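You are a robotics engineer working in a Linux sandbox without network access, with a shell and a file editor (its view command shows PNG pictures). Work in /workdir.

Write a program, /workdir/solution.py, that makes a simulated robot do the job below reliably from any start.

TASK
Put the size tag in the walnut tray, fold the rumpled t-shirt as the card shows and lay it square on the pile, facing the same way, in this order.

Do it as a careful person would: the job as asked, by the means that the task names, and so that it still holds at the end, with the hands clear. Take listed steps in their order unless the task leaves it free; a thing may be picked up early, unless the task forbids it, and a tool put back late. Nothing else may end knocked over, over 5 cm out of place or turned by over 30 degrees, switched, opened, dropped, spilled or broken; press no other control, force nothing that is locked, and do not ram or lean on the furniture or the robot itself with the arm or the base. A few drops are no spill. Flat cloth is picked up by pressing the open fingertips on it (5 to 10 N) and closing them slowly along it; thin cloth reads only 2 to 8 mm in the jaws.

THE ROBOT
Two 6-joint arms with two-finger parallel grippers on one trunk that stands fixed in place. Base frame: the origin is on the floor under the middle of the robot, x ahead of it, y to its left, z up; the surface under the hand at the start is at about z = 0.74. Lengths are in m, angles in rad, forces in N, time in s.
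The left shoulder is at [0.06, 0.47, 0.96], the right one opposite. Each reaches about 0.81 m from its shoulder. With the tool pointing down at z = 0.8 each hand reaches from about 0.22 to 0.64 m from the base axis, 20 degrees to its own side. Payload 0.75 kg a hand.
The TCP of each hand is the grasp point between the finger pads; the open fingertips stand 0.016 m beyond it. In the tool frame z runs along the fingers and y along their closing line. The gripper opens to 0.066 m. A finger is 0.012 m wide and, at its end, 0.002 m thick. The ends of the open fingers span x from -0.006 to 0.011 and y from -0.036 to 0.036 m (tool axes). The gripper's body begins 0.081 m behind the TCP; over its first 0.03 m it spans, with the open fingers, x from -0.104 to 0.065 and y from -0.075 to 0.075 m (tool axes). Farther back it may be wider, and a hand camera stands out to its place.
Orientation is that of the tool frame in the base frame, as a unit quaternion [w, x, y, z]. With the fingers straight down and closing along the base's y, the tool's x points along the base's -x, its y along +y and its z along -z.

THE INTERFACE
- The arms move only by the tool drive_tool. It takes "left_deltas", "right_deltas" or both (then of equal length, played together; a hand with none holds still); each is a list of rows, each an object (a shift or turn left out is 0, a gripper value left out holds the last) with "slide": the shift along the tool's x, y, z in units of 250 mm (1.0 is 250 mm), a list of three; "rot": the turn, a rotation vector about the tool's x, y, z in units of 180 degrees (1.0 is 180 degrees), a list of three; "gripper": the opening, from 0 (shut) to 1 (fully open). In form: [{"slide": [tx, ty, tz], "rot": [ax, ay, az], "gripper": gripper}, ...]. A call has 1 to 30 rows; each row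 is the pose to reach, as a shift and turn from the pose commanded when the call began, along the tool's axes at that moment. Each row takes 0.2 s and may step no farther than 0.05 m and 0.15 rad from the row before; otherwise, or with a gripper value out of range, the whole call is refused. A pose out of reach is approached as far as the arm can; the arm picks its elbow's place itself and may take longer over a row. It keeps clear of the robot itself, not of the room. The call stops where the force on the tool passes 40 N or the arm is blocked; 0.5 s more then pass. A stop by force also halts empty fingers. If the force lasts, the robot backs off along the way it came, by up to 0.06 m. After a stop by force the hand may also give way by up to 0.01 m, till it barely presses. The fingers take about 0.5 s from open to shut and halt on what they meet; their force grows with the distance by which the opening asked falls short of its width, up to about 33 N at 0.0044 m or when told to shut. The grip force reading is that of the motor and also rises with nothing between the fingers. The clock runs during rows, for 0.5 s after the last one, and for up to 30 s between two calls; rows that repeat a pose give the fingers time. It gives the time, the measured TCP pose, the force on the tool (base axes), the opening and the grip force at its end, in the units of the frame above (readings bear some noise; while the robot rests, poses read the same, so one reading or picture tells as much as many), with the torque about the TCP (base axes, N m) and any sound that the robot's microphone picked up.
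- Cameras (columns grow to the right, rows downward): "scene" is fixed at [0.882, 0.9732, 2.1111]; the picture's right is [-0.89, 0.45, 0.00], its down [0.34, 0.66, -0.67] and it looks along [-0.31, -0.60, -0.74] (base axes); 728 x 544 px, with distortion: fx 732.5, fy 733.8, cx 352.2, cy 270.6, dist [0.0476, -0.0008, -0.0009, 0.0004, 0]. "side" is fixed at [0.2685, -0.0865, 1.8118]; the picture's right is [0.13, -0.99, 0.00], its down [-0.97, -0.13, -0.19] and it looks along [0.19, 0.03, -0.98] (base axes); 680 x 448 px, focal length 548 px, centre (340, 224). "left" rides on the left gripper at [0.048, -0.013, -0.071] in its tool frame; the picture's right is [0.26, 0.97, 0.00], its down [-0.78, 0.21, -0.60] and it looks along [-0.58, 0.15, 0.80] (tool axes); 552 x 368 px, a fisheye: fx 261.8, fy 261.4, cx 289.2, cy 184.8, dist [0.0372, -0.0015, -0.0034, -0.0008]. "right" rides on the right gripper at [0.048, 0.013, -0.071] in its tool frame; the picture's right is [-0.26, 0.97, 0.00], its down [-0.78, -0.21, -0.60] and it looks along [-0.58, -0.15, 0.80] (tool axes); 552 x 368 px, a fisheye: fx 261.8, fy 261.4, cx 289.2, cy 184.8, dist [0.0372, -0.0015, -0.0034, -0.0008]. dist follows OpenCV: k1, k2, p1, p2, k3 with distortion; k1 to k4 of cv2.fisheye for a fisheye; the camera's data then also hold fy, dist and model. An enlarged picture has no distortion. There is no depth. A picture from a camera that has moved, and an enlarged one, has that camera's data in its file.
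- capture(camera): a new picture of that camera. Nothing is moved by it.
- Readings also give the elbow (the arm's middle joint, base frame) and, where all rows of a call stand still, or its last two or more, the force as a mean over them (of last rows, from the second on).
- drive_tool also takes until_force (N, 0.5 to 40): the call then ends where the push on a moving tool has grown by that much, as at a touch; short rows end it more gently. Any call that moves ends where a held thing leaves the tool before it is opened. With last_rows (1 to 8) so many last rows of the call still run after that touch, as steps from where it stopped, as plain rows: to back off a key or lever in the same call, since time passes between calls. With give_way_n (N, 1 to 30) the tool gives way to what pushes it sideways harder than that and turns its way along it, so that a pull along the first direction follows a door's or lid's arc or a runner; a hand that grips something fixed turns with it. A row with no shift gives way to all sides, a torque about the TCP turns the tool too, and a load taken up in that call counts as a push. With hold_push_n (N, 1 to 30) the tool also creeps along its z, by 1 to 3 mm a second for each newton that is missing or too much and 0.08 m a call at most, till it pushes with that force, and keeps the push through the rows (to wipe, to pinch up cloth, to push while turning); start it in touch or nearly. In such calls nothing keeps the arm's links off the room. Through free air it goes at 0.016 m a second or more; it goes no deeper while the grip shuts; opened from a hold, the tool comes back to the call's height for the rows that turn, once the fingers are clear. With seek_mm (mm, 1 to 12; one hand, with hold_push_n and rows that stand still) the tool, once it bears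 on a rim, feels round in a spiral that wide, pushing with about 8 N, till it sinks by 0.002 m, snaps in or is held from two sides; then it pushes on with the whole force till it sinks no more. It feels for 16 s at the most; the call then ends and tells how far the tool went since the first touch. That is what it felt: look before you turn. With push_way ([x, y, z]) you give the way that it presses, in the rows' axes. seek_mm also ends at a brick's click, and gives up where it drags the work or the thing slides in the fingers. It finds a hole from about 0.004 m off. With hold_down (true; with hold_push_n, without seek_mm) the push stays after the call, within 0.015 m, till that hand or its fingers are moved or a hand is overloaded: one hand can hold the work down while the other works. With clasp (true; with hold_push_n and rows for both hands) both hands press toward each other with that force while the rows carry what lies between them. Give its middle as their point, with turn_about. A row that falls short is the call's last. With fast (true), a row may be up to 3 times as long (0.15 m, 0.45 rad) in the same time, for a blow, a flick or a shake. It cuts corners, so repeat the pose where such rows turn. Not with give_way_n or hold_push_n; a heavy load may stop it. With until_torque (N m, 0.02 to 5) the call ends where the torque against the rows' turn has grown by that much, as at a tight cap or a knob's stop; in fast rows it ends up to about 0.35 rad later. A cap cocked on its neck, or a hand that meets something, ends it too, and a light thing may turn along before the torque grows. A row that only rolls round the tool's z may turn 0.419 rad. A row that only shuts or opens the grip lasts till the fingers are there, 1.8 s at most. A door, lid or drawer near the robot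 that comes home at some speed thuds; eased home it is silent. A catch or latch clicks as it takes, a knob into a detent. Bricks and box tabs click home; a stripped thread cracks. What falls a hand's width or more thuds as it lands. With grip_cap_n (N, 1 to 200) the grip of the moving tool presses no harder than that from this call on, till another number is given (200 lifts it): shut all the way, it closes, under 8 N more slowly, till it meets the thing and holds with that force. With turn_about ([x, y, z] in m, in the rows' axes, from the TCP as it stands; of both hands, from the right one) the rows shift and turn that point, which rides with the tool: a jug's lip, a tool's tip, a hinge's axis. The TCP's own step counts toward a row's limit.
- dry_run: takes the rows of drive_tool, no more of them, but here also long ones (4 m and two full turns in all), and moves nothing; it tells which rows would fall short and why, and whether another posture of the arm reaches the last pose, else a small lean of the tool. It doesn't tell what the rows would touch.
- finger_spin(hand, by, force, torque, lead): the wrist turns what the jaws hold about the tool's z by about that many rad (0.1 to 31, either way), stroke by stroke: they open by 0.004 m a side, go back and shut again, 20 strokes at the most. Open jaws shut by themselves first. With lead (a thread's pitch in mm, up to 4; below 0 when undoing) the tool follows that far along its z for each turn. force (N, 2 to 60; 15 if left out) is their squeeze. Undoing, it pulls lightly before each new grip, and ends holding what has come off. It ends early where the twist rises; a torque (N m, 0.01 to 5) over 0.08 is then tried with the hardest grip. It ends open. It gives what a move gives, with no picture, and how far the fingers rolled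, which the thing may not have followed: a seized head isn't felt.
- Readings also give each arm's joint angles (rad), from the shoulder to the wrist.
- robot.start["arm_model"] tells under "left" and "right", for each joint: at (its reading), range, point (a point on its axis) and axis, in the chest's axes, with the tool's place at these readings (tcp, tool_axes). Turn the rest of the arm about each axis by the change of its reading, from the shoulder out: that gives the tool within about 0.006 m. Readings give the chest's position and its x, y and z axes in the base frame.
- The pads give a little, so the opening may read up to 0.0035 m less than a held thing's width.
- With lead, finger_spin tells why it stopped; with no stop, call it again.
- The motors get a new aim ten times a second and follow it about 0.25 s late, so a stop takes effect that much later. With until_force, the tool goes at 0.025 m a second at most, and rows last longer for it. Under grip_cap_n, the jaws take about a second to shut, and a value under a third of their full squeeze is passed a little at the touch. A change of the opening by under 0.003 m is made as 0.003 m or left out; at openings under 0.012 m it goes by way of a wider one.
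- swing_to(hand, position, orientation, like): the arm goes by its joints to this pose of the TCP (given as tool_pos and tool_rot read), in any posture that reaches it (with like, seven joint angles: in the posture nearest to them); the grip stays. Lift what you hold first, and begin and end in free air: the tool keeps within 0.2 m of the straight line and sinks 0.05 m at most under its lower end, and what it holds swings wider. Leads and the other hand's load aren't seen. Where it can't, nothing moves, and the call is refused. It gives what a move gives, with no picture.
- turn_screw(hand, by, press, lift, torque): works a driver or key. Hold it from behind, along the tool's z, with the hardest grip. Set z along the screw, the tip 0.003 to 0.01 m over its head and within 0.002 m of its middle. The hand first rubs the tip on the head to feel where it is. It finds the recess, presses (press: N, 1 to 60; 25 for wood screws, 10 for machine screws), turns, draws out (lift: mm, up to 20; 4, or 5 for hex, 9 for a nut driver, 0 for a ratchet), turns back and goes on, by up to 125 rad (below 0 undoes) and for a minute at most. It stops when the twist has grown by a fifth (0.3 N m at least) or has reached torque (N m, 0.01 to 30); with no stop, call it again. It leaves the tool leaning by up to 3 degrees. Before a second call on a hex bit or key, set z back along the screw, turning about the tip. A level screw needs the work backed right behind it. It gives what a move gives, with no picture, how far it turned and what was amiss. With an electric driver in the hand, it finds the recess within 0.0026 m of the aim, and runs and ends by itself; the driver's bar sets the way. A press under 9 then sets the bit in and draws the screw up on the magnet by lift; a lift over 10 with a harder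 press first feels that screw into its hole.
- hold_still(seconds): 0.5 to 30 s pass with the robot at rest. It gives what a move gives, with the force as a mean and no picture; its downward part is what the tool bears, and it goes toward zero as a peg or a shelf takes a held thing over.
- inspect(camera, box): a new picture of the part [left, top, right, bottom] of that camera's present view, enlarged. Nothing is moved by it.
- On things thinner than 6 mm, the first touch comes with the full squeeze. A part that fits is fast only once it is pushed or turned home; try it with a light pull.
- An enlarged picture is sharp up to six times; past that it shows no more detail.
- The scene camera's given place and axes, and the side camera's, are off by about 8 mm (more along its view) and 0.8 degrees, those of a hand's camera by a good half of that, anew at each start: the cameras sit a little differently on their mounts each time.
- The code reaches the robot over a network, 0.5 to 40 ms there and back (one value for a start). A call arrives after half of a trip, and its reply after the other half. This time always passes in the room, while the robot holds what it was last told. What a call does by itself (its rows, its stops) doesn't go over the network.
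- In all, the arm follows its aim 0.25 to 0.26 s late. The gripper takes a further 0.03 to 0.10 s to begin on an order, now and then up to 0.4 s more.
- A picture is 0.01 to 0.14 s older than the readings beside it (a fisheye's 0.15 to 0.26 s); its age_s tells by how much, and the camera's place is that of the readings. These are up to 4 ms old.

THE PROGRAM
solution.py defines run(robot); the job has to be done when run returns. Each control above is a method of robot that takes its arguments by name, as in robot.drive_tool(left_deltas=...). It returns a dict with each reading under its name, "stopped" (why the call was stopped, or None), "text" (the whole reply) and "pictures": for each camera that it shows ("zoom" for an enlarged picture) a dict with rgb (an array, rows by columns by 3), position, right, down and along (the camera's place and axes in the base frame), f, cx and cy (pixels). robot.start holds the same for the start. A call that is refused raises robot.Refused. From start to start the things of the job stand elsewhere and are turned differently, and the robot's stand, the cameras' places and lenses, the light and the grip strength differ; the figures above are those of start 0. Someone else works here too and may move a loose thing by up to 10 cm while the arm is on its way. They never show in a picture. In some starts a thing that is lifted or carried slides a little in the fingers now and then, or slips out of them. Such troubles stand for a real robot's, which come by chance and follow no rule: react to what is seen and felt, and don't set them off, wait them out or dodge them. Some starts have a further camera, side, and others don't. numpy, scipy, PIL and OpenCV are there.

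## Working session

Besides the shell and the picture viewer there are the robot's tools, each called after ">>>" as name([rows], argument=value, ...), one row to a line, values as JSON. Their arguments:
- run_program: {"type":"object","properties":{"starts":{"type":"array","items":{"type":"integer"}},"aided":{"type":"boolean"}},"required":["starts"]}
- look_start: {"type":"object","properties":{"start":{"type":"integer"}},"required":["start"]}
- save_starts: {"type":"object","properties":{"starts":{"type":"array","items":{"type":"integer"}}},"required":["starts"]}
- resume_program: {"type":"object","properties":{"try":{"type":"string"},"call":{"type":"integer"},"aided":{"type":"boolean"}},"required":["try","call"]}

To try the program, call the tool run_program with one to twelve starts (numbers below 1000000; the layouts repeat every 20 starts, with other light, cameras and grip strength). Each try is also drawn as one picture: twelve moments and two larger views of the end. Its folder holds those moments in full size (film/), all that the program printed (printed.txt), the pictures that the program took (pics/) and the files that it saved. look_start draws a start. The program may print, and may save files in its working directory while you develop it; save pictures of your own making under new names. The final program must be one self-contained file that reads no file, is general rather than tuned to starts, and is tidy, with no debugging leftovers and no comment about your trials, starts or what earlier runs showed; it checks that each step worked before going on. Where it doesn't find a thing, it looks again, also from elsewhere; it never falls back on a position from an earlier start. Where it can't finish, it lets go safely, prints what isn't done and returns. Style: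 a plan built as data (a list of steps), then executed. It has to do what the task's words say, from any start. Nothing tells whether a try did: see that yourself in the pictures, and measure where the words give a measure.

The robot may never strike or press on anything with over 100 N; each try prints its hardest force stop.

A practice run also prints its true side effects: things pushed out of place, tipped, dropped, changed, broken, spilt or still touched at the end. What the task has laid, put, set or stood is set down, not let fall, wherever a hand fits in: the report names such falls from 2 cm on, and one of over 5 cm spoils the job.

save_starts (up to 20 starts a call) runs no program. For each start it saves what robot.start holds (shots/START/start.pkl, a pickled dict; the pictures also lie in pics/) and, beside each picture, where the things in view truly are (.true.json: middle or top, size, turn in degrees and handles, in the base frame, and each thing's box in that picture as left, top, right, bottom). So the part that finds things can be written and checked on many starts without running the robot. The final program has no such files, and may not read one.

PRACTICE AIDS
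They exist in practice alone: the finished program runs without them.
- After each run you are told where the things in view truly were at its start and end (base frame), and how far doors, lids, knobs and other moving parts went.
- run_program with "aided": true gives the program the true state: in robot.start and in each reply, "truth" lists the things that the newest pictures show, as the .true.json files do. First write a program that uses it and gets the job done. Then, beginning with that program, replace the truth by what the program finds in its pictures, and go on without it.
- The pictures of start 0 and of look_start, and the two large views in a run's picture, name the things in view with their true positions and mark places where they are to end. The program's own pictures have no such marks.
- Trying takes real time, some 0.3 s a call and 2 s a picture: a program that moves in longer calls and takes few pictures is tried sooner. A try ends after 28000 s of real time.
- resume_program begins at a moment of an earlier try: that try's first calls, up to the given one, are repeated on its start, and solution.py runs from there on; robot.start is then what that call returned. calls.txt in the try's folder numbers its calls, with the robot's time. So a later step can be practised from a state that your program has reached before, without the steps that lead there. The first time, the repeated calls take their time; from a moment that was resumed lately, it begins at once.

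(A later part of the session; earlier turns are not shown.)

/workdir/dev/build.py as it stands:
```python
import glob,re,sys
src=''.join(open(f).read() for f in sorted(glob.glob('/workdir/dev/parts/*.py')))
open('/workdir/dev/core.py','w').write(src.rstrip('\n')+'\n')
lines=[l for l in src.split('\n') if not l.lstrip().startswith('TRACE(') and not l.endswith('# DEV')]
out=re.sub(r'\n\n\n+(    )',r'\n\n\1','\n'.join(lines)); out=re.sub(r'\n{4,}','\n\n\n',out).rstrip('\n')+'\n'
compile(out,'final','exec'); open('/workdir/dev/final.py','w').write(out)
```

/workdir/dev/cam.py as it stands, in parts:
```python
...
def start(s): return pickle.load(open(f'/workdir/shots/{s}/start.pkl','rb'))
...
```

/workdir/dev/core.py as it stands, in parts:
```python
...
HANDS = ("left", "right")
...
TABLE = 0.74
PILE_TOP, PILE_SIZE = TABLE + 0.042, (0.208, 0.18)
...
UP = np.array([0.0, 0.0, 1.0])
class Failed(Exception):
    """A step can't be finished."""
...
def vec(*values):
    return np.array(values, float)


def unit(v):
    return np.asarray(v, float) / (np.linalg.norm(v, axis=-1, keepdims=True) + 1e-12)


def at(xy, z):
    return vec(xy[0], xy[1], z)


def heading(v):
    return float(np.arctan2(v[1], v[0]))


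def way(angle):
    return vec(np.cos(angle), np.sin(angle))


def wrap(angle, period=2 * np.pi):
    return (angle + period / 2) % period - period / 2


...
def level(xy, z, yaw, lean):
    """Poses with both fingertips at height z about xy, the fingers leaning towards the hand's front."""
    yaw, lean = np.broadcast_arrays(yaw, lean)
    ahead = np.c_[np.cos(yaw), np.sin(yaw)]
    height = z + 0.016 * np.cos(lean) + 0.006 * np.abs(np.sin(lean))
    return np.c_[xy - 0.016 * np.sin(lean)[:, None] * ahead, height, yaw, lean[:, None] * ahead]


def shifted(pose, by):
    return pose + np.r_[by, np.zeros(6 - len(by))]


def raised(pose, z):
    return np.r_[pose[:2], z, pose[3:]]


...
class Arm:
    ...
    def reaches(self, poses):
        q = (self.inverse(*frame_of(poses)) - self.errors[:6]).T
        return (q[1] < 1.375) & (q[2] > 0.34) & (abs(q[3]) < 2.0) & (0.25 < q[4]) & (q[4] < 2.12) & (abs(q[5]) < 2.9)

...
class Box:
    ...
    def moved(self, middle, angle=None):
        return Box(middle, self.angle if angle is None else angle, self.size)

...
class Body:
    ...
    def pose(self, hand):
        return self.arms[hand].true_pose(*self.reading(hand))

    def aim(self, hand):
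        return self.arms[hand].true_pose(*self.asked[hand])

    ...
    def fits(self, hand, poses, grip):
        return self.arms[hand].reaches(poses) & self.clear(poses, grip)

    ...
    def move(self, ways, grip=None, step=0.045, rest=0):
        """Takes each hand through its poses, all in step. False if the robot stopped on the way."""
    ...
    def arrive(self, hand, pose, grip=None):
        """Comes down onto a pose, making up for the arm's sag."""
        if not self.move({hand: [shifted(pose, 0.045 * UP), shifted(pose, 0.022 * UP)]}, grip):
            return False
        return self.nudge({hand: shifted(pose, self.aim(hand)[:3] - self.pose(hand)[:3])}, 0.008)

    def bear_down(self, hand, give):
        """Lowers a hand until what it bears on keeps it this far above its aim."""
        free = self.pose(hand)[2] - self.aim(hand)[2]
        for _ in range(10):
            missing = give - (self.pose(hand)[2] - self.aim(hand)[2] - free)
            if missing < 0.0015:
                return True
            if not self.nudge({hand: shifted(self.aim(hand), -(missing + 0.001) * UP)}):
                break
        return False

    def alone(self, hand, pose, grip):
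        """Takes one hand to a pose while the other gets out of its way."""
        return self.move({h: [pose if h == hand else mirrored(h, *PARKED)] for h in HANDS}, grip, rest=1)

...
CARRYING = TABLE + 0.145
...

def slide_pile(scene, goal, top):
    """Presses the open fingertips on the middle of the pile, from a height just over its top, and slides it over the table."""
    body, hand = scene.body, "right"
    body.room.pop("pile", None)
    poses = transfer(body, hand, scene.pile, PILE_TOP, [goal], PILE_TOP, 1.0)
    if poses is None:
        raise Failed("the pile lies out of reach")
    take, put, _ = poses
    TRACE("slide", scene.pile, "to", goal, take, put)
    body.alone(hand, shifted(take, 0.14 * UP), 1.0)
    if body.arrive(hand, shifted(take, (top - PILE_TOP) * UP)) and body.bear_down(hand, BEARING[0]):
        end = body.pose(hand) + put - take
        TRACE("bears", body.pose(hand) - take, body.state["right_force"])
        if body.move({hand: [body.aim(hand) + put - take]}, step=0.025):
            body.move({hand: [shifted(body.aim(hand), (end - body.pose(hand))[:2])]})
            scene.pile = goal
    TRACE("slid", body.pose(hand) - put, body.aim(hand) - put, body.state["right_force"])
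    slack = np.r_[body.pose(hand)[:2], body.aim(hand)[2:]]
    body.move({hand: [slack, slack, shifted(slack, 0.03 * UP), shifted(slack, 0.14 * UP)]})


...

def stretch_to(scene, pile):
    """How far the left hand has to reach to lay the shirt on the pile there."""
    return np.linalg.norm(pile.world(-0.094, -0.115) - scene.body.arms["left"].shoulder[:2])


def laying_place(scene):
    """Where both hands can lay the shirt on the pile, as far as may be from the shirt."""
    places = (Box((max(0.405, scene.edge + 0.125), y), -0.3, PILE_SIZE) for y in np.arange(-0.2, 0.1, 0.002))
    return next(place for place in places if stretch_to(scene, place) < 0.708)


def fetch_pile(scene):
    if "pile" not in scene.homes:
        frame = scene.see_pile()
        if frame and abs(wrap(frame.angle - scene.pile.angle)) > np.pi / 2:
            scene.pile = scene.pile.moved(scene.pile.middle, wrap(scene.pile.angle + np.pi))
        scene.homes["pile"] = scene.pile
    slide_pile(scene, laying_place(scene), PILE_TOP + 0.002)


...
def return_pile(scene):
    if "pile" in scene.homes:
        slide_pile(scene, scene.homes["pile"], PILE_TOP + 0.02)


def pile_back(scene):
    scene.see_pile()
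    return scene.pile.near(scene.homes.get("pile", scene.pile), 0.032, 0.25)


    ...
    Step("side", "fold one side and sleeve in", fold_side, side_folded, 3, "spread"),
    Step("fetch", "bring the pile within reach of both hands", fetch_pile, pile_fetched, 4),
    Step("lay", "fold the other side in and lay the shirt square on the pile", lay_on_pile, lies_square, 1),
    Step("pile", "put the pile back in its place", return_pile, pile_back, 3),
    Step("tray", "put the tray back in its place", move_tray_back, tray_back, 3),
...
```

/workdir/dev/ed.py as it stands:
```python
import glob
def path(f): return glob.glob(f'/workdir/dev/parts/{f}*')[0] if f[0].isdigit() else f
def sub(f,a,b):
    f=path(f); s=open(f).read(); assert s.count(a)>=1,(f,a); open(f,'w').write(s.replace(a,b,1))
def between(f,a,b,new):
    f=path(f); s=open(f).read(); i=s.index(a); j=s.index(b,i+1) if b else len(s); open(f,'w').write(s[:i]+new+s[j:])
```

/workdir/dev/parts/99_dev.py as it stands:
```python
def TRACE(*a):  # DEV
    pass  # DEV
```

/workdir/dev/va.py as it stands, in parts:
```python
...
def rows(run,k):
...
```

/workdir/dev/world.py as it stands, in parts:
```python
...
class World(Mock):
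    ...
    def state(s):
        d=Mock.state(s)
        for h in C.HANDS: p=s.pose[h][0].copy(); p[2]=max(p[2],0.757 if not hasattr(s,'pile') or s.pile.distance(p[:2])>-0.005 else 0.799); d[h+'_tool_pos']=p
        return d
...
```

```bash
cd /workdir/dev; cat bench.py; cat exp025.py; cat ms2.py
```

```text
"""dev wrapper: runs core.run with logging, saved views and (when aided) truth beside the estimates"""
import os, pickle, time, copy, traceback, builtins, numpy as np, cv2
import core as C
from devkit import log, Spy, startno
class S: step='start'; n=0; r=None; scene=None
def short(t):
    if t is None: return None
    if 'own_corners' in t: return f"own {t['own_corners']} neck {t['neck']} top {t['top_z']} corners {t['corners']}"
    return f"{t['centre']} yaw {t['yaw']} tilt {t.get('tilt')}"
def pack(v):
    w=copy.copy(v); w.rgb=cv2.imencode('.jpg',v.rgb,[cv2.IMWRITE_JPEG_QUALITY,96,cv2.IMWRITE_JPEG_SAMPLING_FACTOR,cv2.IMWRITE_JPEG_SAMPLING_FACTOR_444])[1]; return w
def trace(*a):
    T=S.r.T
    if a[0]=='views':
        if a[1]:
            S.n+=1; S.last=f'v{S.n:02d}_{S.step}'
            if S.step=='survey': S.pending=(S.last,a[1])
            else: pickle.dump(([pack(v) for v in a[1]],dict(T)),open(S.last+'.pkl','wb'))
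        return
    if a[0]=='survey': pickle.dump(([pack(v) for v in S.pending[1]],dict(T)),open(S.pending[0]+'.pkl','wb'))
    if a[0]=='step': S.step=a[1]
    if a[0]=='see':
        names={'tag':['size tag'],'hover':['size tag'],'tray':['walnut tray','size tag'],'pile':['top','bottom'],'shirt':['shirt'],'laid':['shirt','top']}[a[1]]
        log(*a,S.last,'| truth',*[short(T.get(n)) for n in names]); return
    log(*a)
def bench(robot,setup=None):
    T0=time.time(); S.r=Spy(robot); C.TRACE=trace; C.print=lambda *a:(log('PRINT',*a),builtins.print(*a))
    try:
        if setup: setup(startno())
        C.run(S.r)
    except Exception: log('CRASH',traceback.format_exc()); builtins.print('CRASH')
    log('real',round(time.time()-T0))
import sys; sys.path.insert(0,'/workdir/dev')
import numpy as np, core as C, cv2, pickle
from core import *
from bench import bench, S, log
def zoom(name,xy,cams=('side','scene'),half=0.2):
    for cam in cams:
        P=S.r.start.get('pictures',{}).get(cam)
        if P is None: continue
        d=np.r_[xy,0.8]-P['position']; z=d@P['along']; u,v=P['cx']+P['f']*(d@P['right'])/z,P['cy']+P['f']*(d@P['down'])/z; r=P['f']*half/z; H,W=P['rgb'].shape[:2]
        try: Z=S.r.inspect(camera=cam,box=[int(max(u-r,0)),int(max(v-r,0)),int(min(u+r,W)),int(min(v+r,H))])['pictures']['zoom']
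        except Exception as e: log('nozoom',repr(e)[:200]); continue
        Z=dict(Z); Z['rgb']=cv2.imencode('.jpg',Z['rgb'],[cv2.IMWRITE_JPEG_QUALITY,92])[1]; pickle.dump((Z,dict(S.r.T)),open(f'z_{name}_{cam}.pkl','wb'))
def course(td,ht,wt,slack,skew):
    first=[(td+0.09,0.36),(td+0.07,0.31),(td,0.245),(wt,ht)]; arc=[]
    hinge,end=vec(wt,0.0),vec(0.068,0.028); a1=heading(end-hinge); r1=np.linalg.norm(end-hinge)
    for f in (0.15,0.4,0.6,0.8,1): arc.append(tuple(hinge+(ht+f*(r1-ht)-slack*np.sin(np.pi*f))*way(np.pi/2+f*(a1-np.pi/2))))
    return first+arc,[skew]*4+[skew*0.8,skew*0.4,0,0,0]
def setup(k):
    rng=np.random.default_rng(k); old=C.drape; C.BEARING[0]=0.007; N=8
    cols=[rng.permutation(np.linspace(a,b,N)) for a,b in ((-0.05,0.0),(0.145,0.195),(-0.125,-0.085),(0,0.04),(-0.01,0.03))]
    def drape(body,end,line,toward,crs,z=TABLE,**kw):
        ok=old(body,end,line,toward,crs,z,**kw)
        if crs is not C.LAST_FOLD: return ok
        base={h:body.aim(h) for h in HANDS}; mid=end-0.068*toward; zoom('lay0',mid)
        for i,p in enumerate(list(zip(*cols))+[(-0.025,0.172,-0.1,0.02,0.008)]):
            pts,sk=course(*p); pts=[(0.068,0.08),(0.02,0.2),(0.04,0.375)]+pts; sk=[0,0,0]+sk
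            W={h:[raised(shifted(base[h],(w-0.068+(s if h=='left' else 0))*toward),z+up) for (w,up),s in zip(pts,sk)] for h in HANDS}
            try: ok=body.move(W,step=0.04)
            except Failed as e: log('FAILED',e); continue
            if not ok: body.move({h:W[h][-4:] for h in HANDS},step=0.04)
            log('variant',i+1,*np.round(p,4),ok,*[body.opening(h) for h in HANDS],body.state['clock']); zoom(f'lay{i+1}',mid,('side',) if i%3 else ('side','scene'))
        return ok
    C.drape=drape
    oldslide=C.slide_pile
    def slide(scene,goal,top):
        C.BEARING[0]=(0.004,0.007,0.010)[(k+(top>PILE_TOP+0.01))%3]; log('bearing',C.BEARING[0]); S.z=getattr(S,'z',0)+1
        if top>PILE_TOP+0.01: zoom(f'before{S.z}',scene.pile.middle)
        oldslide(scene,goal,top)
    C.slide_pile=slide
    oldpark=C.park
    def park(scene): oldpark(scene); scene.views([{'right':pose_at((0.33,-0.1),1.05,0.3)}]); zoom('end',scene.pile.middle)
    C.PLAN[-1]=C.PLAN[-1]._replace(action=park)
def run(robot): bench(robot,setup)
from pk import *
for k in sys.argv[2:]:
    r=f'{sys.argv[1]}_start{k}'; out=k
    for f,V,T in list(looks(r,['lay']))[:1]:
        B=C.Box(T['top']['centre'][:2],np.radians(T['top']['yaw']+90)); oc=np.array(T['shirt']['own_corners']); c=B.local(oc[:,:2])
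        out+=' own '+'  '.join('%4d,%4d,z%2d'%(*(1000*p),1000*(z-0.782)) for p,z in zip(c,oc[:,2]))
        oc=np.array(T['shirt']['corners']); c=B.local(oc[:,:2]); o=np.argsort(np.arctan2(c[:,1],c[:,0]))
        out+=' | '+' '.join('%4d,%4d,z%2d'%(*(1000*p),1000*(z-0.782)) for p,z in zip(c[o],oc[o,2]))+' top %d'%(1000*(T['shirt']['top_z']-0.782))
    print(out)
```

```bash
cd /workdir/dev; cat va.py vr.py; python3 vr.py 025 121 123 124 127 128 130 131 132 133 134 138 139 2>&1 | tail -n 30
```

```text
import sys,glob,pickle,numpy as np,cv2,re,os
import core as C
np.set_printoptions(linewidth=200,precision=3,suppress=True)
def rows(run,k):
    d=f'/workdir/runs/{run}_start{k}'; V={0:None}
    for l in open(d+'/log.txt'):
        if l.startswith('variant'): w=l.split(); V[int(w[1])]=w[2:]
    for i,p in V.items():
        f=f'{d}/z_lay{i}_side.pkl'
        if not os.path.exists(f): f=f.replace('side','scene')
        if not os.path.exists(f): continue
        Z,T=pickle.load(open(f,'rb')); yield i,p,Z,T
if __name__=='__main__':
  for k in sys.argv[2:]:
    for i,p,Z,T in rows(sys.argv[1],k):
        B=C.Box(T['top']['centre'][:2],np.radians(T['top']['yaw']+90)); s=T['shirt']; cc=np.array(s['corners']); c=B.local(cc[:,:2]); o=np.argsort(np.arctan2(c[:,1],c[:,0])); oc=B.local(np.array(s['own_corners'])[:,:2])
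        print(k,i,' '.join('%4d'%(1000*float(v)) for v in p[:5]) if p else ' '*24,p and p[5][0],'| '+' '.join('%4d,%4d,z%3d'%(*(1000*a),1000*(z-.782)) for a,z in zip(c[o][:2],cc[o][:2,2])),'| own w',' '.join('%4d'%(1000*w) for w in oc[:,1]),'top %d'%(1000*(s['top_z']-.782)),'neck %d,%d'%tuple(1000*B.local(s['neck'][:2])))
from va import *
K=sys.argv[2:]; X=[];Y=[]
for n,k in enumerate(K):
    for i,p,Z,T in rows(sys.argv[1],k):
        if p is None: continue
        B=C.Box(T['top']['centre'][:2],np.radians(T['top']['yaw']+90)); s=T['shirt']; cc=np.array(s['corners']); c=B.local(cc[:,:2]); o=np.argsort(np.arctan2(c[:,1],c[:,0])); oc=B.local(np.array(s['own_corners'])[:,:2])
        X.append(np.r_[(np.array(p[:5],float)-[-0.025,0.17,-0.105,0.02,0.01])*100,i-1,np.eye(len(K))[n]]); Y.append(1000*np.r_[c[o][0,1],c[o][1,1],oc[:,1],s['top_z']-0.782,cc[o][0,2]-0.782])
X=np.array(X);Y=np.array(Y); b=np.linalg.lstsq(X,Y,rcond=None)[0]; r=Y-X@b; sd=np.sqrt((r**2).sum(0)/(len(X)-X.shape[1])); se=np.sqrt(np.diag(np.linalg.inv(X.T@X)))
print('          LRw    URw   hemL   hemR  slvL   shR   top   LRz')
for n,row,e in zip(['td','ht','wt','slack','skew','rep']+K,b,se): print('%-6s'%n,' '.join('%6.1f'%v for v in row),' se %.2f'%e)
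print('sd    ',' '.join('%6.1f'%v for v in sd))
Traceback (most recent call last):
  File "/workdir/dev/vr.py", line 8, in <module>
    X=np.array(X);Y=np.array(Y); b=np.linalg.lstsq(X,Y,rcond=None)[0]; r=Y-X@b; sd=np.sqrt((r**2).sum(0)/(len(X)-X.shape[1])); se=np.sqrt(np.diag(np.linalg.inv(X.T@X)))
                                                                                                                                                  ~~~~~~~~~~~~~^^^^^^^
numpy.linalg.LinAlgError: Singular matrix
```

```bash
cd /workdir/dev; cat ms.py | head -30; python3 ms.py 023 100 102 103 104 105 106 109 114 115 116 117 118 2>&1 | cut -c1-220; python3 ms2.py 023 100 102 103 104 105 106 109 114 115 116 117 118
```

```text
from pk import *
def shirt_of(r,f,z=0.752):
    V,T=load(f); ch=C.Chart(C.Grid((0.14,0.82),(-0.36,0.48)),V,eyes_of(r),z); P=C.Box(T['top']['centre'][:2],np.radians(T['top']['yaw']+90),(0.229,0.189))
    b=ch.grid.blobs(ch.grid.opened(ch.cloth&(P.distance(ch.grid.xy)>0.008),0.002),0.012)[0]; return C.Shirt(ch,b),T
if __name__=='__main__':
  for k in sys.argv[2:]:
    r=f'{sys.argv[1]}_start{k}'; out=k
    F=files(r,['side'])
    if F:
        s,T=shirt_of(r,F[-1])
        if s.frame:
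            w=np.arange(-0.2,0,0.001); out+=' side '+str([int(1000*w[s.grid.read(s.mask,s.frame.world(a,w))>0.5][0]) for a in (-0.04,-0.08,-0.12,-0.15,-0.18)])+' z%d'%(1000*(T['shirt']['top_z']-0.74))
    for f,V,T in list(looks(r,['lay']))[:1]+list(looks(r,['pile']))[-1:]:
        B=C.Box(T['top']['centre'][:2],np.radians(T['top']['yaw']+90)); c=B.local(np.array(T['shirt']['corners'])[:,:2]); c=c[np.argsort(np.arctan2(c[:,1],c[:,0]))]
        out+=' | '+' '.join('%d,%d'%tuple(1000*p) for p in c)+' mid %d,%d'%tuple(1000*B.local(T['shirt']['centre'][:2]))+' z%d'%(1000*(T['shirt']['top_z']-0.782))+' open %.2f'%T['shirt']['lies_open']
    print(out)
100 side [-102, -104, -100, -96, -86] z42 | -79,-82 94,-104 104,87 -106,72 mid 10,-5 z44 open 0.29 | -79,-79 87,-98 107,100 -100,90 mid 9,3 z38 open 0.29
102 side [-100, -95, -96, -98, -96] z30 | -88,-110 126,-78 120,78 -98,81 mid 0,-10 z38 open 0.30 | -87,-112 127,-79 120,76 -103,71 mid 0,-12 z37 open 0.30
103 side [-90, -92, -94, -98, -100] z33 | -105,-80 103,-84 109,67 -109,72 mid -7,-6 z35 open 0.25 | -104,-81 103,-86 109,66 -110,70 mid -7,-7 z35 open 0.26
104 side [-89, -96, -97, -98, -97] z37 | -70,-100 121,-68 101,102 -111,77 mid -1,0 z46 open 0.28 | -71,-98 122,-71 101,101 -110,72 mid 0,0 z46 open 0.29
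105 side [-99, -103, -105, -109, -103] z35 | -82,-106 81,-101 97,83 -104,85 mid -5,-6 z43 open 0.28 | -81,-108 80,-103 95,82 -103,82 mid -4,-8 z43 open 0.28
106 side [-102, -103, -103, -106, -104] z31 | -116,-107 103,-83 95,82 -105,79 mid -14,-13 z29 open 0.31 | -29,-42 114,-36 64,155 -35,117 mid 34,38 z77 open 0.21
109 side [-99, -103, -105, -107, -104] z34 | -86,-114 119,-76 99,81 -97,84 mid -1,-7 z30 open 0.30 | -84,-116 120,-77 100,80 -98,80 mid 0,-7 z30 open 0.30
114 side [-97, -102, -105, -104, -103] z30 | -101,-63 114,-72 126,63 -106,73 mid 0,-5 z44 open 0.27 | -100,-64 115,-72 126,65 -106,71 mid 1,-4 z44 open 0.27
115 side [-97, -96, -95, -94, -93] z38 | -86,-113 106,-81 126,69 -105,84 mid 0,-9 z37 open 0.29 | -162,-74 75,-81 78,40 -104,79 mid -55,-23 z51 open 0.24
116 side [-94, -94, -95, -94, -94] z28 | -101,-84 102,-79 106,73 -109,79 mid -8,-7 z46 open 0.28 | -101,-87 103,-79 105,73 -112,75 mid -8,-9 z44 open 0.27
117 side [-98, -97, -97, -98, -99] z27 | -103,-79 96,-82 88,81 -112,78 mid -14,-5 z44 open 0.26 | -115,-64 95,-83 87,84 -111,77 mid -14,-5 z43 open 0.25
118 side [-96, -95, -93, -90, -80] z34 | -95,-117 112,-84 123,75 -102,73 mid 2,-17 z39 open 0.32 | -110,-111 97,-91 105,68 -95,66 mid -2,-22 z42 open 0.29
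100 own  109,   6,z 4    93, -40,z 1    28,   4,z 1    31, -45,z17 |  -79, -82,z27   94,-104,z10  104,  87,z22 -106,  72,z18 top 44
102 own  110,  -3,z 4    87, -21,z 2    11,   3,z 1    11, -59,z13 |  -88,-110,z15  126, -78,z-2  120,  78,z-9  -98,  81,z22 top 38
103 own  100,   0,z 1    89,  -4,z 1     7, -23,z 1    12, -51,z 8 | -105, -80,z22  103, -84,z 0  109,  67,z11 -109,  72,z13 top 35
104 own   98,  22,z 1   104, -11,z 1     7,   9,z 1    27, -36,z21 |  -70,-100,z33  121, -68,z-1  101, 102,z-2 -111,  77,z 9 top 46
105 own   81, -13,z 3    79, -53,z 1     1,  23,z 1    28, -52,z14 |  -82,-106,z21   81,-101,z19   97,  83,z13 -104,  85,z 9 top 43
106 own   84, -14,z 1    75, -36,z 1   -34,  -1,z 1    17, -50,z10 | -116,-107,z 5  103, -83,z 1   95,  82,z22 -105,  79,z11 top 29
109 own   88,  -1,z 1    98, -59,z 1     6,   0,z 3    24, -44,z 8 |  -86,-114,z13  119, -76,z-3   99,  81,z13  -97,  84,z15 top 30
114 own  106,  -7,z 2    88,  11,z 1    14,  22,z 1    17, -40,z16 | -101, -63,z31  114, -72,z-6  126,  63,z-4 -106,  73,z12 top 44
115 own  102,   6,z 4    86, -21,z 1    -2,   9,z 0     7, -52,z16 |  -86,-113,z10  106, -81,z 0  126,  69,z 4 -105,  84,z12 top 37
116 own   96,   5,z 7    80, -18,z 1    14,  -2,z 0    15, -48,z 9 | -101, -84,z29  102, -79,z 8  106,  73,z11 -109,  79,z15 top 46
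117 own   79,   0,z 3    79,  -9,z 1     3,   0,z 0    10, -55,z 9 | -103, -79,z25   96, -82,z11   88,  81,z11 -112,  78,z17 top 44
118 own  111,  18,z10    67, -31,z 1   -10, -68,z 0    27, -38,z 3 |  -95,-117,z-26  112, -84,z-10  123,  75,z 4 -102,  73,z17 top 39
```

```bash
cd /workdir/dev; python3 vr.py 025 121 123 124 127 128 130 131 132 133 134 138 139 2>&1 | tail -n 3; for k in 121 123 124 127 128 130 131 132 133 134 138 139; do echo -n "$k:$(grep -c '^variant' ../runs/025_start$k/log.txt) "; done; echo; cat pk.py; python3 pk.py 023 'lay,pile' 106 115; grep -A12 "^step pile" ../runs/023_start106/log.txt | cut -c1-250; grep -A12 "^step pile" ../runs/023_start115/log.txt | cut -c1-200
```

```text
    raise LinAlgError("Singular matrix")
numpy.linalg.LinAlgError: Singular matrix
121:9 123:9 124:9 127:9 128:0 130:9 131:0 132:9 133:9 134:0 138:0 139:9 
"""packets on the pile, in the top shirt's true frame, with its 18 x 22 outline"""
from sh2 import *
def looks(r,which):
    for f in files(r,which):
        V,T=load(f)
        if 'shirt' in T and 'top' in T and np.linalg.norm(np.subtract(T['shirt']['centre'],T['top']['centre'])[:2])<0.09: yield f,V,T
def picture(r,V,T,cell=0.00095,z=0.80):
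    B=C.Box(T['top']['centre'][:2],np.radians(T['top']['yaw']+90),(0.229,0.189)); g=C.Grid((-0.16,0.16),(-0.15,0.15),cell); g.xy=B.world(g.xy[...,0],g.xy[...,1])
    V=sorted(V,key=lambda v:-g.sample(v,v.rgb,z,eyes_of(r)[v.hand].field)[1][40:-40,40:-40].mean())[:1]
    im=np.ascontiguousarray(bright(flip(rgb_of(g,V,eyes_of(r),z)))); H,W=im.shape[:2]
    for a in (-0.11,0.11):
        for c in (-0.09,0,0.09): cv2.drawMarker(im,(int(W/2-c/cell),int(H/2-a/cell)),(255,60,60),0,9,1)
    return im,B
if __name__=='__main__':
    ims=[];lab=[]
    for k in sys.argv[3:]:
        r=f'{sys.argv[1]}_start{k}'
        for w in sys.argv[2].split(','):
            L=list(looks(r,[w.rstrip('$')]))
            if not L: continue
            f,V,T=L[-1 if w.endswith('$') else 0]; im,B=picture(r,V,T); ims.append(im); n=B.local(T['shirt']['neck'][:2])
            lab.append(f"{k} {os.path.basename(f)[1:-4]} z{T['shirt']['top_z']} n{n[0]*1000:.0f},{n[1]*1000:.0f}")
    montage(ims,4,'/workdir/v/a.png',lab)
step pile 311.6
push right Box([ 0.4174 -0.1117], -16.1, [0.208 0.18 ]) to Box([ 0.3775 -0.3623], -6.5, [0.208 0.18 ]) goal Box([ 0.3775 -0.3623], -6.5, [0.208 0.18 ]) [ 0.4358 -0.0234  0.765  -1.8512 -0.     -0.    ] [ 0.3809 -0.2721  0.765  -1.6848 -0.     -0.    
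pushed [ 0.0007  0.0063 -0.0045  0.0062 -0.003   0.005 ] [3.4, 5.3, -0.1]
see pile Box([ 0.3838 -0.3637], -9.6, [0.231 0.209]) Box([ 0.513 -0.37 ], 18.6, [0. 0.]) 0.62 v14_pile | truth [0.38, -0.378, 0.771] yaw -99.0 tilt 0 [0.381, -0.37, 0.75] yaw -106.0 tilt 0
result pile True
step tray 332.9
see tray Box([0.4068 0.3707], -89.9, [0.13 0.13]) v15_tray | truth [0.411, 0.37, 0.751] yaw -89.0 tilt 0 [0.411, 0.367, 0.754] yaw -180.0 tilt 0
tag score 0.97
took tray 0.0043 [ 0.0012 -0.0016 -0.0011  0.0008  0.009  -0.0185]
put tray 0.0043 [-0.0031  0.0027 -0.0006  0.0071  0.0007 -0.0121] [-4.8, 2.0, 3.3]
see tray Box([0.4038 0.2826], -89.0, [0.13 0.13]) v16_tray | truth [0.407, 0.281, 0.751] yaw -89.0 tilt 0 [0.407, 0.279, 0.754] yaw -179.0 tilt 0
result tray True
step park 354.1
step pile 368.7
push right Box([ 0.3854 -0.1076], -20.3, [0.208 0.18 ]) to Box([ 0.4043 -0.282 ], -25.3, [0.208 0.18 ]) goal Box([ 0.4043 -0.282 ], -25.3, [0.208 0.18 ]) [ 0.3731 -0.0071  0.765  -1.9248 -0.     -0.  
pushed [-0.0039  0.0065 -0.0096  0.0019 -0.0097  0.005 ] [4.1, 6.8, -0.4]
see pile Box([ 0.379  -0.2926], -27.5, [0.199 0.198]) Box([ 0.4213 -0.3465], -43.3, [0. 0.]) 0.82 v17_pile | truth [0.379, -0.286, 0.771] yaw -120.0 tilt 0 [0.392, -0.279, 0.75] yaw -119.0 tilt 0
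result pile False
step pile 389.3
push right Box([ 0.379  -0.2926], -27.5, [0.208 0.18 ]) to Box([ 0.4011 -0.2774], -25.3, [0.208 0.18 ]) goal Box([ 0.4043 -0.282 ], -25.3, [0.208 0.18 ]) [ 0.3011 -0.3553  0.7655  1.0906  0.0462  0.08
pushed [-0.0008  0.0022 -0.0015 -0.0126  0.0051  0.0128] [-4.7, -2.4, 3.6]
see pile Box([ 0.3909 -0.2637], -28.3, [0.208 0.186]) Box([ 0.4473 -0.3136], -37.0, [0. 0.]) 0.92 v18_pile | truth [0.395, -0.263, 0.771] yaw -114.0 tilt 0 [0.4, -0.269, 0.75] yaw -117.0 tilt 0
result pile True
step tray 402.3
see tray Box([0.3829 0.4133], 59.0, [0.13 0.13]) v19_tray | truth [0.385, 0.411, 0.751] yaw -121.0 tilt 0 [0.389, 0.408, 0.754] yaw -31.0 tilt 0
tag score 1.35
took tray 0.0041 [ 0.0007 -0.0023 -0.0001 -0.0021  0.0083 -0.0086]
put tray 0.0041 [-0.002   0.0023 -0.0001  0.0061  0.0009 -0.0073] [-3.8, 1.5, 2.4]
see tray Box([0.3591 0.2847], 59.1, [0.13 0.13]) v20_tray | truth [0.361, 0.283, 0.751] yaw -121.0 tilt 0 [0.366, 0.281, 0.754] yaw -31.0 tilt 0
result tray True
step park 426.3
```

View /workdir/v/a.png

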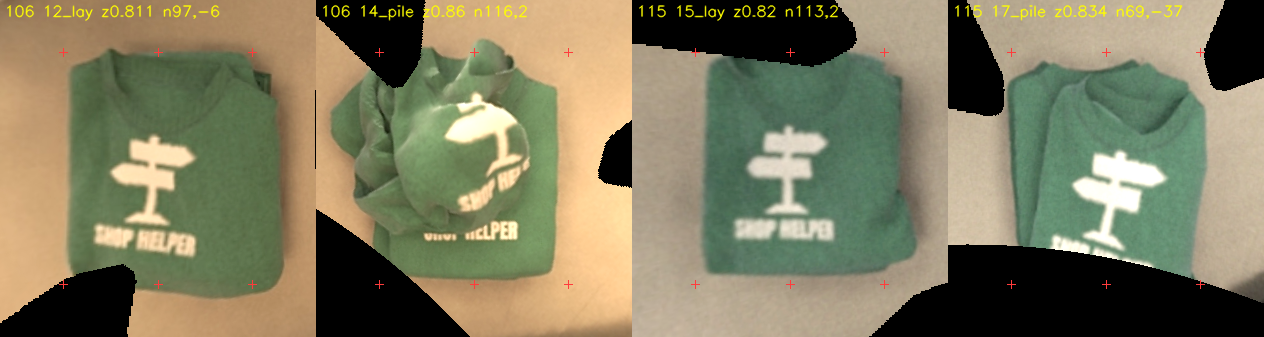

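```bash
cd /workdir/dev; python3 vr.py 025 121 123 124 127 130 132 133 139 2>&1 | tail -n 30; python3 va.py 025 121 123 124 | cut -c1-150; cat vz.py
```

```text
          LRw    URw   hemL   hemR  slvL   shR   top   LRz
td        6.5    4.1   -0.1    6.9   11.3    0.8   -0.1    1.0  se 0.08
ht       -0.8   -2.4    2.2   -2.3   -0.0    1.3   -0.9    0.8  se 0.08
wt        2.9    0.3    0.1    3.0    1.5    4.7    0.1   -0.8  se 0.10
slack    -0.1    0.6   -2.9    1.9   -0.9   -3.1    1.6    0.1  se 0.10
skew      5.3    2.3    0.3    2.9    8.0    0.1    0.3    0.1  se 0.10
rep      -0.5    1.5   -3.3    3.2   -0.4   -0.3    0.5   -1.4  se 0.05
121     -83.7  -76.6   31.5    1.0   42.1  -46.8   64.6   40.1  se 0.38
123     -84.6 -100.9   -9.8  -26.9   38.1  -65.5   52.3   19.7  se 0.38
124     -55.2  -76.6   10.4   10.8   64.0  -25.9   50.8   37.6  se 0.38
127     -67.7  -78.3   14.9    5.6   66.3  -36.2   48.5   28.1  se 0.38
130     286.6  149.0  259.3  210.0  255.5  188.1   31.4    2.8  se 0.38
132     -63.4  -82.1   62.0   16.4   69.4  -28.8   66.2   45.8  se 0.38
133     -58.1  -77.7   13.8   27.3   54.5  -26.8   62.5   31.0  se 0.38
139     -54.2  -78.9   12.2    6.4   65.2  -41.3   49.7   31.8  se 0.38
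sd       11.8   22.9   10.3   12.6    9.0   10.1    4.9    8.9
121 0                          None |  -65, -86,z 42  112, -73,z 14 | own w   24  -12   11  -45 top 61 neck 98,4
121 1  -35  187 -125   22   18 T |  -81, -86,z 44  111, -67,z 23 | own w   21    2   39  -43 top 60 neck 99,-1
121 2  -14  166 -102   28   -4 T | -101, -51,z 49  110, -60,z 31 | own w   24   11   55  -47 top 69 neck 98,5
121 3    0  180  -85   34    7 T |  -95, -55,z 47   99, -72,z 29 | own w   21   29   65  -35 top 65 neck 99,4
121 4   -7  173 -113    5  -10 T |  -88, -89,z 37   93, -82,z 29 | own w   23   16   40  -40 top 66 neck 99,5
121 5  -42  145 -107    0   12 T |  -80,-107,z 23  114, -46,z 27 | own w   21   19    6  -49 top 62 neck 99,3
121 6  -21  152  -90   40    1 T |  -86, -93,z 34  106, -58,z 30 | own w   16   19   29  -51 top 76 neck 97,0
121 7  -28  159  -96   11   24 T |  -91, -76,z 28   79, -89,z 33 | own w   13   23   48  -54 top 71 neck 95,-3
121 8  -50  195 -119   17   30 T |  -81,-105,z 27  102, -73,z 30 | own w   16   -7   33  -40 top 71 neck 96,-1
121 9  -25  172 -100   20    8 T |  -81,-105,z 15   94, -86,z  5 | own w    7    7   46  -65 top 52 neck 98,0
123 0                          None | -105, -88,z 16   96, -89,z 19 | own w   -7  -27  -16  -58 top 48 neck 90,-15
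123 1  -50  159 -113   28    1 T |  -96,-106,z 22   91, -99,z  6 | own w  -16  -23    8  -72 top 52 neck 86,-23
123 2   -7  180 -107   11   30 T | -109, -71,z 12   93, -86,z  5 | own w  -20    2   71  -70 top 52 neck 85,-26
123 3  -21  145  -90   22  -10 T | -105, -83,z  8   86, -98,z -5 | own w  -22  -24   32  -54 top 55 neck 87,-25
123 4  -35  166  -96   40   24 T | -102, -70,z 15   83, -99,z  0 | own w  -24  -19   44  -57 top 58 neck 84,-25
123 5    0  195 -125   34   12 T | -105, -89,z 19   93, -93,z 10 | own w  -24  -16   53  -80 top 49 neck 87,-26
123 6  -28  173 -102   17    7 T | -108, -83,z 14   82,-100,z -1 | own w  -24  -22   45  -76 top 55 neck 87,-26
123 7  -42  187  -85    0   18 T | -108, -88,z 15   69,-107,z  3 | own w  -12  -23   33  -57 top 52 neck 87,-28
123 8  -14  152 -119    5   -4 T |  -93, -96,z  9   97, -89,z 11 | own w  -24  -13   25  -70 top 50 neck 89,-25
123 9  -25  172 -100   20    8 T | -105, -89,z 11   93, -81,z 13 | own w  -35   13   11  -57 top 58 neck 88,-25
124 0                          None |  -80, -46,z 41  112, -76,z -6 | own w   18    3   11  -31 top 52 neck 109,4
124 1  -50  180 -119   34   24 T |  -83, -64,z 42  104, -85,z  8 | own w   13  -10   46  -45 top 57 neck 105,1
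124 2   -7  195 -102   28   12 T |  -88, -48,z 32  115, -64,z  5 | own w   13   24   76  -32 top 48 neck 108,5
124 3  -35  187 -113   22   30 T |  -91, -55,z 31  111, -73,z  6 | own w   13    6   70  -40 top 51 neck 108,4
124 4  -42  173 -107   17   -4 T |  -85, -82,z 38  104, -85,z  8 | own w   11  -13   24  -45 top 55 neck 106,0
124 5  -14  159  -96    0    7 T |  -93, -45,z 41  116, -62,z 10 | own w   14   27   90  -29 top 47 neck 106,0
124 6    0  152  -90   11   18 T |  -83, -28,z 16  117, -51,z  5 | own w  -19   58  105    4 top 52 neck 108,1
124 7  -28  145 -125    5    1 T |  -80, -78,z 23  122, -47,z -1 | own w  -20   34   31  -27 top 47 neck 113,4
124 8  -21  166  -85   40  -10 T |  -87, -66,z 29   89, -82,z 13 | own w  -23   43   49   -2 top 55 neck 113,2
124 9  -25  172 -100   20    8 T | -101, -46,z 29   88, -83,z  7 | own w  -27   39   66  -22 top 56 neck 110,0
from va import *
from sh2 import montage
ims=[];lab=[]
for a in sys.argv[4:]:
    k,*names=a.split(':')
    for n in names:
        f=f'/workdir/runs/{sys.argv[1]}_start{k}/z_{n}.pkl'
        if not os.path.exists(f): continue
        Z,T=pickle.load(open(f,'rb')); im=cv2.imdecode(Z['rgb'],1); s=int(sys.argv[3]); H,W=im.shape[:2]; c=0.12
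        im=cv2.resize(im[int(c*H):int((1-c)*H),int(c*W):int((1-c)*W)],(s,s),interpolation=cv2.INTER_AREA); ims.append(np.uint8(255*(im/255/max(np.percentile(im,98)/255,0.5)).clip(0,1)**0.8)); lab.append(k+' '+n)
montage(ims,int(sys.argv[2]),'/workdir/v/a.png',lab)
```

```bash
cd /workdir/runs; grep -h "STOPPED" 02[2-5]_start*/log.txt | sed -E 's/[0-9]+\.[0-9]+ //; s/row [0-9]+/row N/' | cut -c1-150 | sort | uniq -c | sort -rn | head -20; for d in 023_* 025_*; do awk -v d=$d '/^step/{s=$2} /STOPPED/{print d, s, substr($0,1,120)}' $d/log.txt; done | head -40
```

```text
      7   STOPPED drive_tool stopped in row N (right hand): the force on the tool passed its limit at 40 N (the readings are from after the stop); the command
      4   STOPPED drive_tool stopped in row N (right hand): the held thing left the tool; the commanded pose is now the measured one
      4   STOPPED drive_tool stopped in row N (left hand): the force on the tool passed its limit at 40 N (the readings are from after the stop); the commande
      1   STOPPED drive_tool stopped in row N (right hand): the force on the tool passed its limit at 47 N (the readings are from after the stop); the command
      1   STOPPED drive_tool stopped in row N (right hand): the force on the tool passed its limit at 44 N (the readings are from after the stop); the command
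      1   STOPPED drive_tool stopped in row N (left hand): the held thing left the tool; the commanded pose is now the measured one
023_start103 spread   STOPPED drive_tool 114.4 stopped in row 1 (right hand): the force on the tool passed its limit at 44 N (the readings a
023_start103 hem   STOPPED drive_tool 144.3 stopped in row 4 (left hand): the held thing left the tool; the commanded pose is now the mea
023_start104 pile   STOPPED drive_tool 300.8 stopped in row 10 (right hand): the force on the tool passed its limit at 40 N (the readings 
023_start105 pile   STOPPED drive_tool 293.4 stopped in row 4 (right hand): the force on the tool passed its limit at 40 N (the readings a
023_start114 spread   STOPPED drive_tool 230.3 stopped in row 4 (right hand): the held thing left the tool; the commanded pose is now the me
023_start114 spread   STOPPED drive_tool 324.3 stopped in row 2 (right hand): the force on the tool passed its limit at 40 N (the readings a
023_start114 spread   STOPPED drive_tool 358.9 stopped in row 3 (right hand): the force on the tool passed its limit at 40 N (the readings a
025_start123 spread   STOPPED drive_tool 100.0 stopped in row 1 (left hand): the force on the tool passed its limit at 40 N (the readings ar
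025_start124 spread   STOPPED drive_tool 109.7 stopped in row 7 (left hand): the force on the tool passed its limit at 40 N (the readings ar
025_start128 pass   STOPPED drive_tool 40.8 stopped in row 12 (right hand): the held thing left the tool; the commanded pose is now the me
025_start128 spread   STOPPED drive_tool 149.7 stopped in row 4 (right hand): the force on the tool passed its limit at 40 N (the readings a
025_start130 spread   STOPPED drive_tool 113.7 stopped in row 5 (left hand): the force on the tool passed its limit at 40 N (the readings ar
025_start131 fetch   STOPPED drive_tool 176.8 stopped in row 2 (right hand): the force on the tool passed its limit at 47 N (the readings a
025_start139 pass   STOPPED drive_tool 38.1 stopped in row 9 (right hand): the held thing left the tool; the commanded pose is now the mea
025_start139 spread   STOPPED drive_tool 141.0 stopped in row 5 (left hand): the force on the tool passed its limit at 40 N (the readings ar
```

```bash
cd /workdir/runs; for d in 023_* 025_*; do echo "$d: $(grep '^result' $d/log.txt | awk '{printf "%s%s ", $2, ($3=="True"?"":"!")}') $(grep -c CRASH $d/log.txt) $(grep '^real' $d/log.txt)"; done
```

```text
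023_start100: survey pass stow clear spread hem side fetch lay! lay! pile tray park  0 real 2077
023_start102: survey pass stow clear spread hem side fetch lay pile! pile tray park  0 real 1618
023_start103: survey pass stow clear spread hem! spread hem side fetch! fetch lay pile tray park  0 real 1886
023_start104: survey pass stow clear spread! spread hem side fetch! fetch lay pile! pile! pile! pile! pile! pile! tray park  0 real 1910
023_start105: survey pass stow clear spread hem side fetch! fetch lay pile! pile tray park  0 real 1634
023_start106: survey pass stow clear spread hem side fetch lay! lay! pile tray park  0 real 2215
023_start109: survey pass stow clear spread hem side fetch! fetch! fetch! fetch! lay pile! pile! pile! pile! pile! pile! tray park  0 real 1567
023_start114: survey pass stow clear spread! spread hem! spread! spread! spread! spread! hem! spread! hem! side! spread hem side fetch lay pile tray park  0 real 2691
023_start115: survey pass stow! pass stow clear spread hem side fetch! fetch lay! lay! pile! pile tray park  0 real 2287
023_start116: survey pass stow clear spread hem side fetch lay pile tray park  0 real 1701
023_start117: survey pass stow clear spread! spread hem side fetch! fetch lay pile! pile tray park  0 real 1902
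023_start118: survey pass stow clear spread hem side! spread! spread! spread! spread hem side fetch! fetch! fetch! fetch! lay! lay! pile! pile! pile! pile! pile! pile! tray park  0 real 3587
025_start121: survey pass stow clear spread hem side fetch lay! pile! pile tray park  0 real 2530
025_start123: survey pass stow clear spread hem side fetch lay! pile! pile! pile! tray park  0 real 2852
025_start124: survey pass stow clear spread hem side fetch lay! pile! pile! pile tray park  0 real 2833
025_start127: survey pass stow clear spread hem side fetch lay! pile! pile! pile! tray park  0 real 2849
025_start128: survey pass! pass stow clear spread hem side fetch! fetch! fetch! fetch! lay! pile tray park  0 real 1335
025_start130: survey pass stow clear spread hem side fetch! fetch lay pile! pile! pile! tray park  0 real 2790
025_start131: survey pass stow clear spread hem side fetch! fetch! fetch! fetch  1 real 1098
025_start132: survey pass stow! pass stow clear spread! spread hem side fetch! fetch lay! pile! pile tray park  0 real 2819
025_start133: survey pass stow clear spread hem side fetch! fetch lay pile! pile! pile tray park  0 real 2680
025_start134: survey pass stow clear spread hem side fetch! fetch! fetch! fetch! lay! pile! pile! pile! tray park  0 real 1595
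025_start138: survey pass stow clear spread hem side fetch  1 real 993
025_start139: survey pass! pass stow clear spread hem side fetch lay pile! pile! pile tray park  0 real 2984
```

```bash
cd /workdir/dev; cat > /tmp/e1.py <<'EOF'
from ed import *
between('60','def slide_pile','def stretch_to','''STEERING = 4.0  # rad/m: so sharply the pile follows two fingertips that push on its side
LEADING, TRAILING = (0.35, 0.5, 0.25, 0.7), (0.1, -0.1, -0.25, -0.4)


def stroke(start, side, length, spin, bow=0.0):
    """Rows of the pile's place and heading while it is pushed from one side, like a cart."""
    parts = np.linspace(0, 1, 13)
    turns = start[2] + spin * parts + bow * np.sin(np.pi * parts)
    steps = way(side * np.pi / 2 + (turns[1:] + turns[:-1]) / 2).T * length / 12
    return np.c_[start[:2] + np.cumsum(np.vstack([(0, 0), steps]), axis=0), turns]


def strokes_to(start, goal):
    """The sides from which the pile can be steered towards a goal, each with its stroke."""
    shift = goal[:2] - start[:2]
    for side, slack in product(range(4), (-0.2, -0.1, 0, 0.1, 0.2)):
        facing = start[2] + side * np.pi / 2
        most = STEERING * shift @ way(facing)
        if most > 0.03:
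            spin = np.clip(wrap(goal[2] + slack - start[2]), -most, most)
            bow = np.clip(wrap(heading(shift) - facing - spin / 2) * np.pi / 2, *vec(-1, 1) * (most - abs(spin)) / np.pi)
            chord = stroke(start, side, 1, spin, bow)[-1, :2] - start[:2]
            yield side, stroke(start, side, shift @ chord / (chord @ chord), spin, bow)


def routes(start, goal):
    """Ways of getting the pile to a goal in one stroke or two, the best first."""

    def cost(route):
        track = np.vstack([rows for _, rows in route])
        astray = np.abs(track[:, :2] - (start + goal)[:2] / 2) - np.abs(start - goal)[:2] / 2
        miss = np.linalg.norm(track[-1, :2] - goal[:2]) + 0.06 * abs(wrap(track[-1, 2] - goal[2]))
        return miss + max(astray.max() - 0.025, 0) + 0.012 * np.abs(np.diff(track[:, 2])).sum() + 0.015 * len(route)

    firsts = product(range(4), np.arange(0.04, 0.25, 0.03), (-0.7, 0, 0.7))
    firsts = [(side, stroke(start, side, length, part * STEERING * length)) for side, length, part in firsts]
    found = [[last] for last in strokes_to(start, goal)] + [[first] for first in firsts]
    return sorted(found + [[first, last] for first in firsts for last in strokes_to(first[1][-1], goal)], key=cost)


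def pushing_poses(body, side, rows, leans):
    """A hand that can make a stroke with its open fingertips low against the pile's side, and its poses; or None."""
    facings = rows[:, 2] + side * np.pi / 2
    for lean, hand, flip in product(leans, HANDS[::-1], (0, 1)):
        places = rows[:, :2] - (PILE_SIZE[side % 2] / 2 + 0.035 * max(-lean, 0)) * way(facings).T
        bearing = body.arms[hand].bearing(places[0])
        yaws = facings - facings[0] + bearing + wrap(facings[0] + flip * np.pi - bearing)
        poses = level(places, TABLE + 0.014, yaws, lean * (1 - 2 * flip))
        poses = np.vstack([shifted(poses[0], -0.038 * way(facings[0])), poses])
        if body.arms[hand].reaches(shifted(poses, -0.008 * UP)).all() and body.fits(hand, poses, 1.0).all():
            return hand, poses
    return None


def push_pile(scene, goal, leans):
    """Makes the first stroke of the best route that the hands can follow."""
    body, tried = scene.body, {}
    body.room.pop("pile", None)

    def poses_for(push):
        if id(push) not in tried:
            tried[id(push)] = pushing_poses(body, *push, leans)
        return tried[id(push)]

    found = routes(at(scene.pile.middle, scene.pile.angle), at(goal.middle, goal.angle))
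    route = next((route for route in found if all(map(poses_for, route))), None)
    if route is None:
        raise Failed("the pile lies out of reach")
    (hand, poses), end = poses_for(route[0]), route[0][1][-1]
    TRACE("push", hand, scene.pile, [(side, rows[-1]) for side, rows in route], "goal", goal, poses[1], poses[-1], len(tried))
    body.alone(hand, raised(poses[0], CARRYING), 1.0)
    if body.arrive(hand, poses[0]):
        body.move({hand: list(shifted(poses[1:], (body.aim(hand)[2] - poses[0][2]) * UP))}, step=0.03)
        scene.pile = scene.pile.moved(end[:2], end[2])
    TRACE("pushed", body.pose(hand) - poses[-1], body.state[hand + "_force"])
    away = shifted(body.aim(hand), at(-0.03 * unit(poses[-1, :2] - poses[-2, :2]), 0.005))
    body.move({hand: [away, raised(away, CARRYING)]})


''')
sub('60','slide_pile(scene, laying_place(scene), PILE_TOP + 0.002)','push_pile(scene, laying_place(scene), LEADING + TRAILING)')
sub('60','slide_pile(scene, scene.homes["pile"], PILE_TOP + 0.02)','push_pile(scene, scene.homes["pile"], LEADING)')
sub('60','scene.pile), 0.032, 0.25)','scene.pile), 0.026, 0.3)')
between('40','    def bear_down','    def alone','')
sub('80','return_pile, pile_back, 3)','return_pile, pile_back, 5)')
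sub('80','fetch_pile, pile_fetched, 4)','fetch_pile, pile_fetched, 5)')
EOF
python3 /tmp/e1.py 2>&1 || PYTHONPATH=. python3 /tmp/e1.py; python3 build.py; cat parts/30_map.py | head -90; cat parts/99_dev.py
```

```text
Traceback (most recent call last):
  File "/tmp/e1.py", line 1, in <module>
    from ed import *
ModuleNotFoundError: No module named 'ed'
# ---------------------------------------------------------------- the table from above


class Eye:
    """What is known of one hand camera: its free field, and the table's colour in its pictures."""

    def __init__(self, views):
        self.field = clear_field(views)
        patch = Grid((0.32, 0.6), (-0.6, 0.6), 0.01)
        samples = []
        for view in views:
            colour, seen = patch.sample(view, self.tints(view), TABLE, self.field)
            colour = colour[seen > 0.6]
            samples.append(colour[colour[:, 2] > np.percentile(colour[:, 2], 40)] if len(colour) else colour)
        self.table = np.median(np.vstack(samples), axis=0)

    @staticmethod
    def tints(view):
        """Per pixel, as logarithms: green over red, blue over green, and brightness."""
        red, green, blue = np.moveaxis(np.log(cv2.GaussianBlur(view.rgb.astype(np.float32), (0, 0), 0.7) + 8), 2, 0)
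        return np.dstack([green - red, blue - green, (red + green + blue) / 3])


class Grid:
    """Square cells over a part of the table; rows run along x, columns along y."""

    def __init__(self, xs, ys, cell=0.002):
        self.cell, self.origin = cell, vec(xs[0], ys[0])
        self.xy = np.dstack(np.meshgrid(np.arange(*xs, cell), np.arange(*ys, cell), indexing="ij"))

    @classmethod
    def around(cls, xy, radius, cell=0.002):
        return cls((xy[0] - radius, xy[0] + radius), (xy[1] - radius, xy[1] + radius), cell)

    def sample(self, view, image, z, field):
        """An image laid on the plane at height z, and how steeply each cell is seen (0: not at all)."""
        points = np.dstack([self.xy, np.full(self.xy.shape[:2], z)])
        u, v = np.moveaxis(view.pixels(points).astype(np.float32), 2, 0)
        inside = cv2.remap(field.astype(np.float32), u, v, cv2.INTER_LINEAR) > 0.99
        return cv2.remap(image, u, v, cv2.INTER_LINEAR), inside * unit(view.arm.camera(view)[0] - points)[..., 2]

    def read(self, layer, points):
        index = np.moveaxis((np.asarray(points) - self.origin) / self.cell, -1, 0)
        return ndimage.map_coordinates(layer.astype(np.float32), index.reshape(2, -1), order=1, mode="nearest").reshape(index.shape[1:])

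    def opened(self, mask, radius):
        size = 2 * int(round(radius / self.cell)) + 1
        disc = cv2.getStructuringElement(cv2.MORPH_ELLIPSE, (size, size))
        return cv2.morphologyEx(mask.astype(np.uint8), cv2.MORPH_OPEN, disc) > 0

    def distance(self, mask):
        """Signed distance to a mask's outline, positive outside."""
        outside, inside = ndimage.distance_transform_edt(~mask), ndimage.distance_transform_edt(mask)
        return np.where(mask, 0.5 - inside, outside - 0.5) * self.cell

    def blobs(self, mask, least=0.0):
        """The mask's connected parts of at least that area, largest first, their holes filled."""
        labels, count = ndimage.label(mask)
        areas = np.bincount(labels.ravel(), minlength=count + 1)[1:] * self.cell**2
        return [ndimage.binary_fill_holes(labels == i + 1) for i in np.argsort(-areas) if areas[i] >= least]

    def outline(self, mask):
        contours, _ = cv2.findContours(mask.astype(np.uint8), cv2.RETR_EXTERNAL, cv2.CHAIN_APPROX_NONE)
        return max(contours, key=len)[:, 0, ::-1] * self.cell + self.origin

    def area(self, mask):
        return mask.sum() * self.cell**2


class Chart:
    """Several views laid on one plane. Colours are given against the table's."""

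    def __init__(self, grid, views, eyes, z):
        self.grid, layers, steep = grid, [], []
        for view in views:
            eye = eyes[view.hand]
            layer, seen = grid.sample(view, eye.tints(view), z, eye.field)
            layers.append(layer - eye.table)
            steep.append(np.where(seen > 0.5, seen, 0))
        layers, steep = np.array(layers), np.array(steep)
        weights = steep**12
        self.seen = steep.max(0) > 0
        self.green, self.blue, self.light = np.moveaxis((layers * weights[..., None]).sum(0) / (weights.sum(0)[..., None] + 1e-12), 2, 0)
        self.least_green = np.where(steep > 0, layers[..., 0], np.inf).min(0)
        self.cloth = self.seen & (self.green > 0.24)
        self.footprint = self.seen & (self.least_green > 0.18)




def TRACE(*a):  # DEV
    pass  # DEV
```

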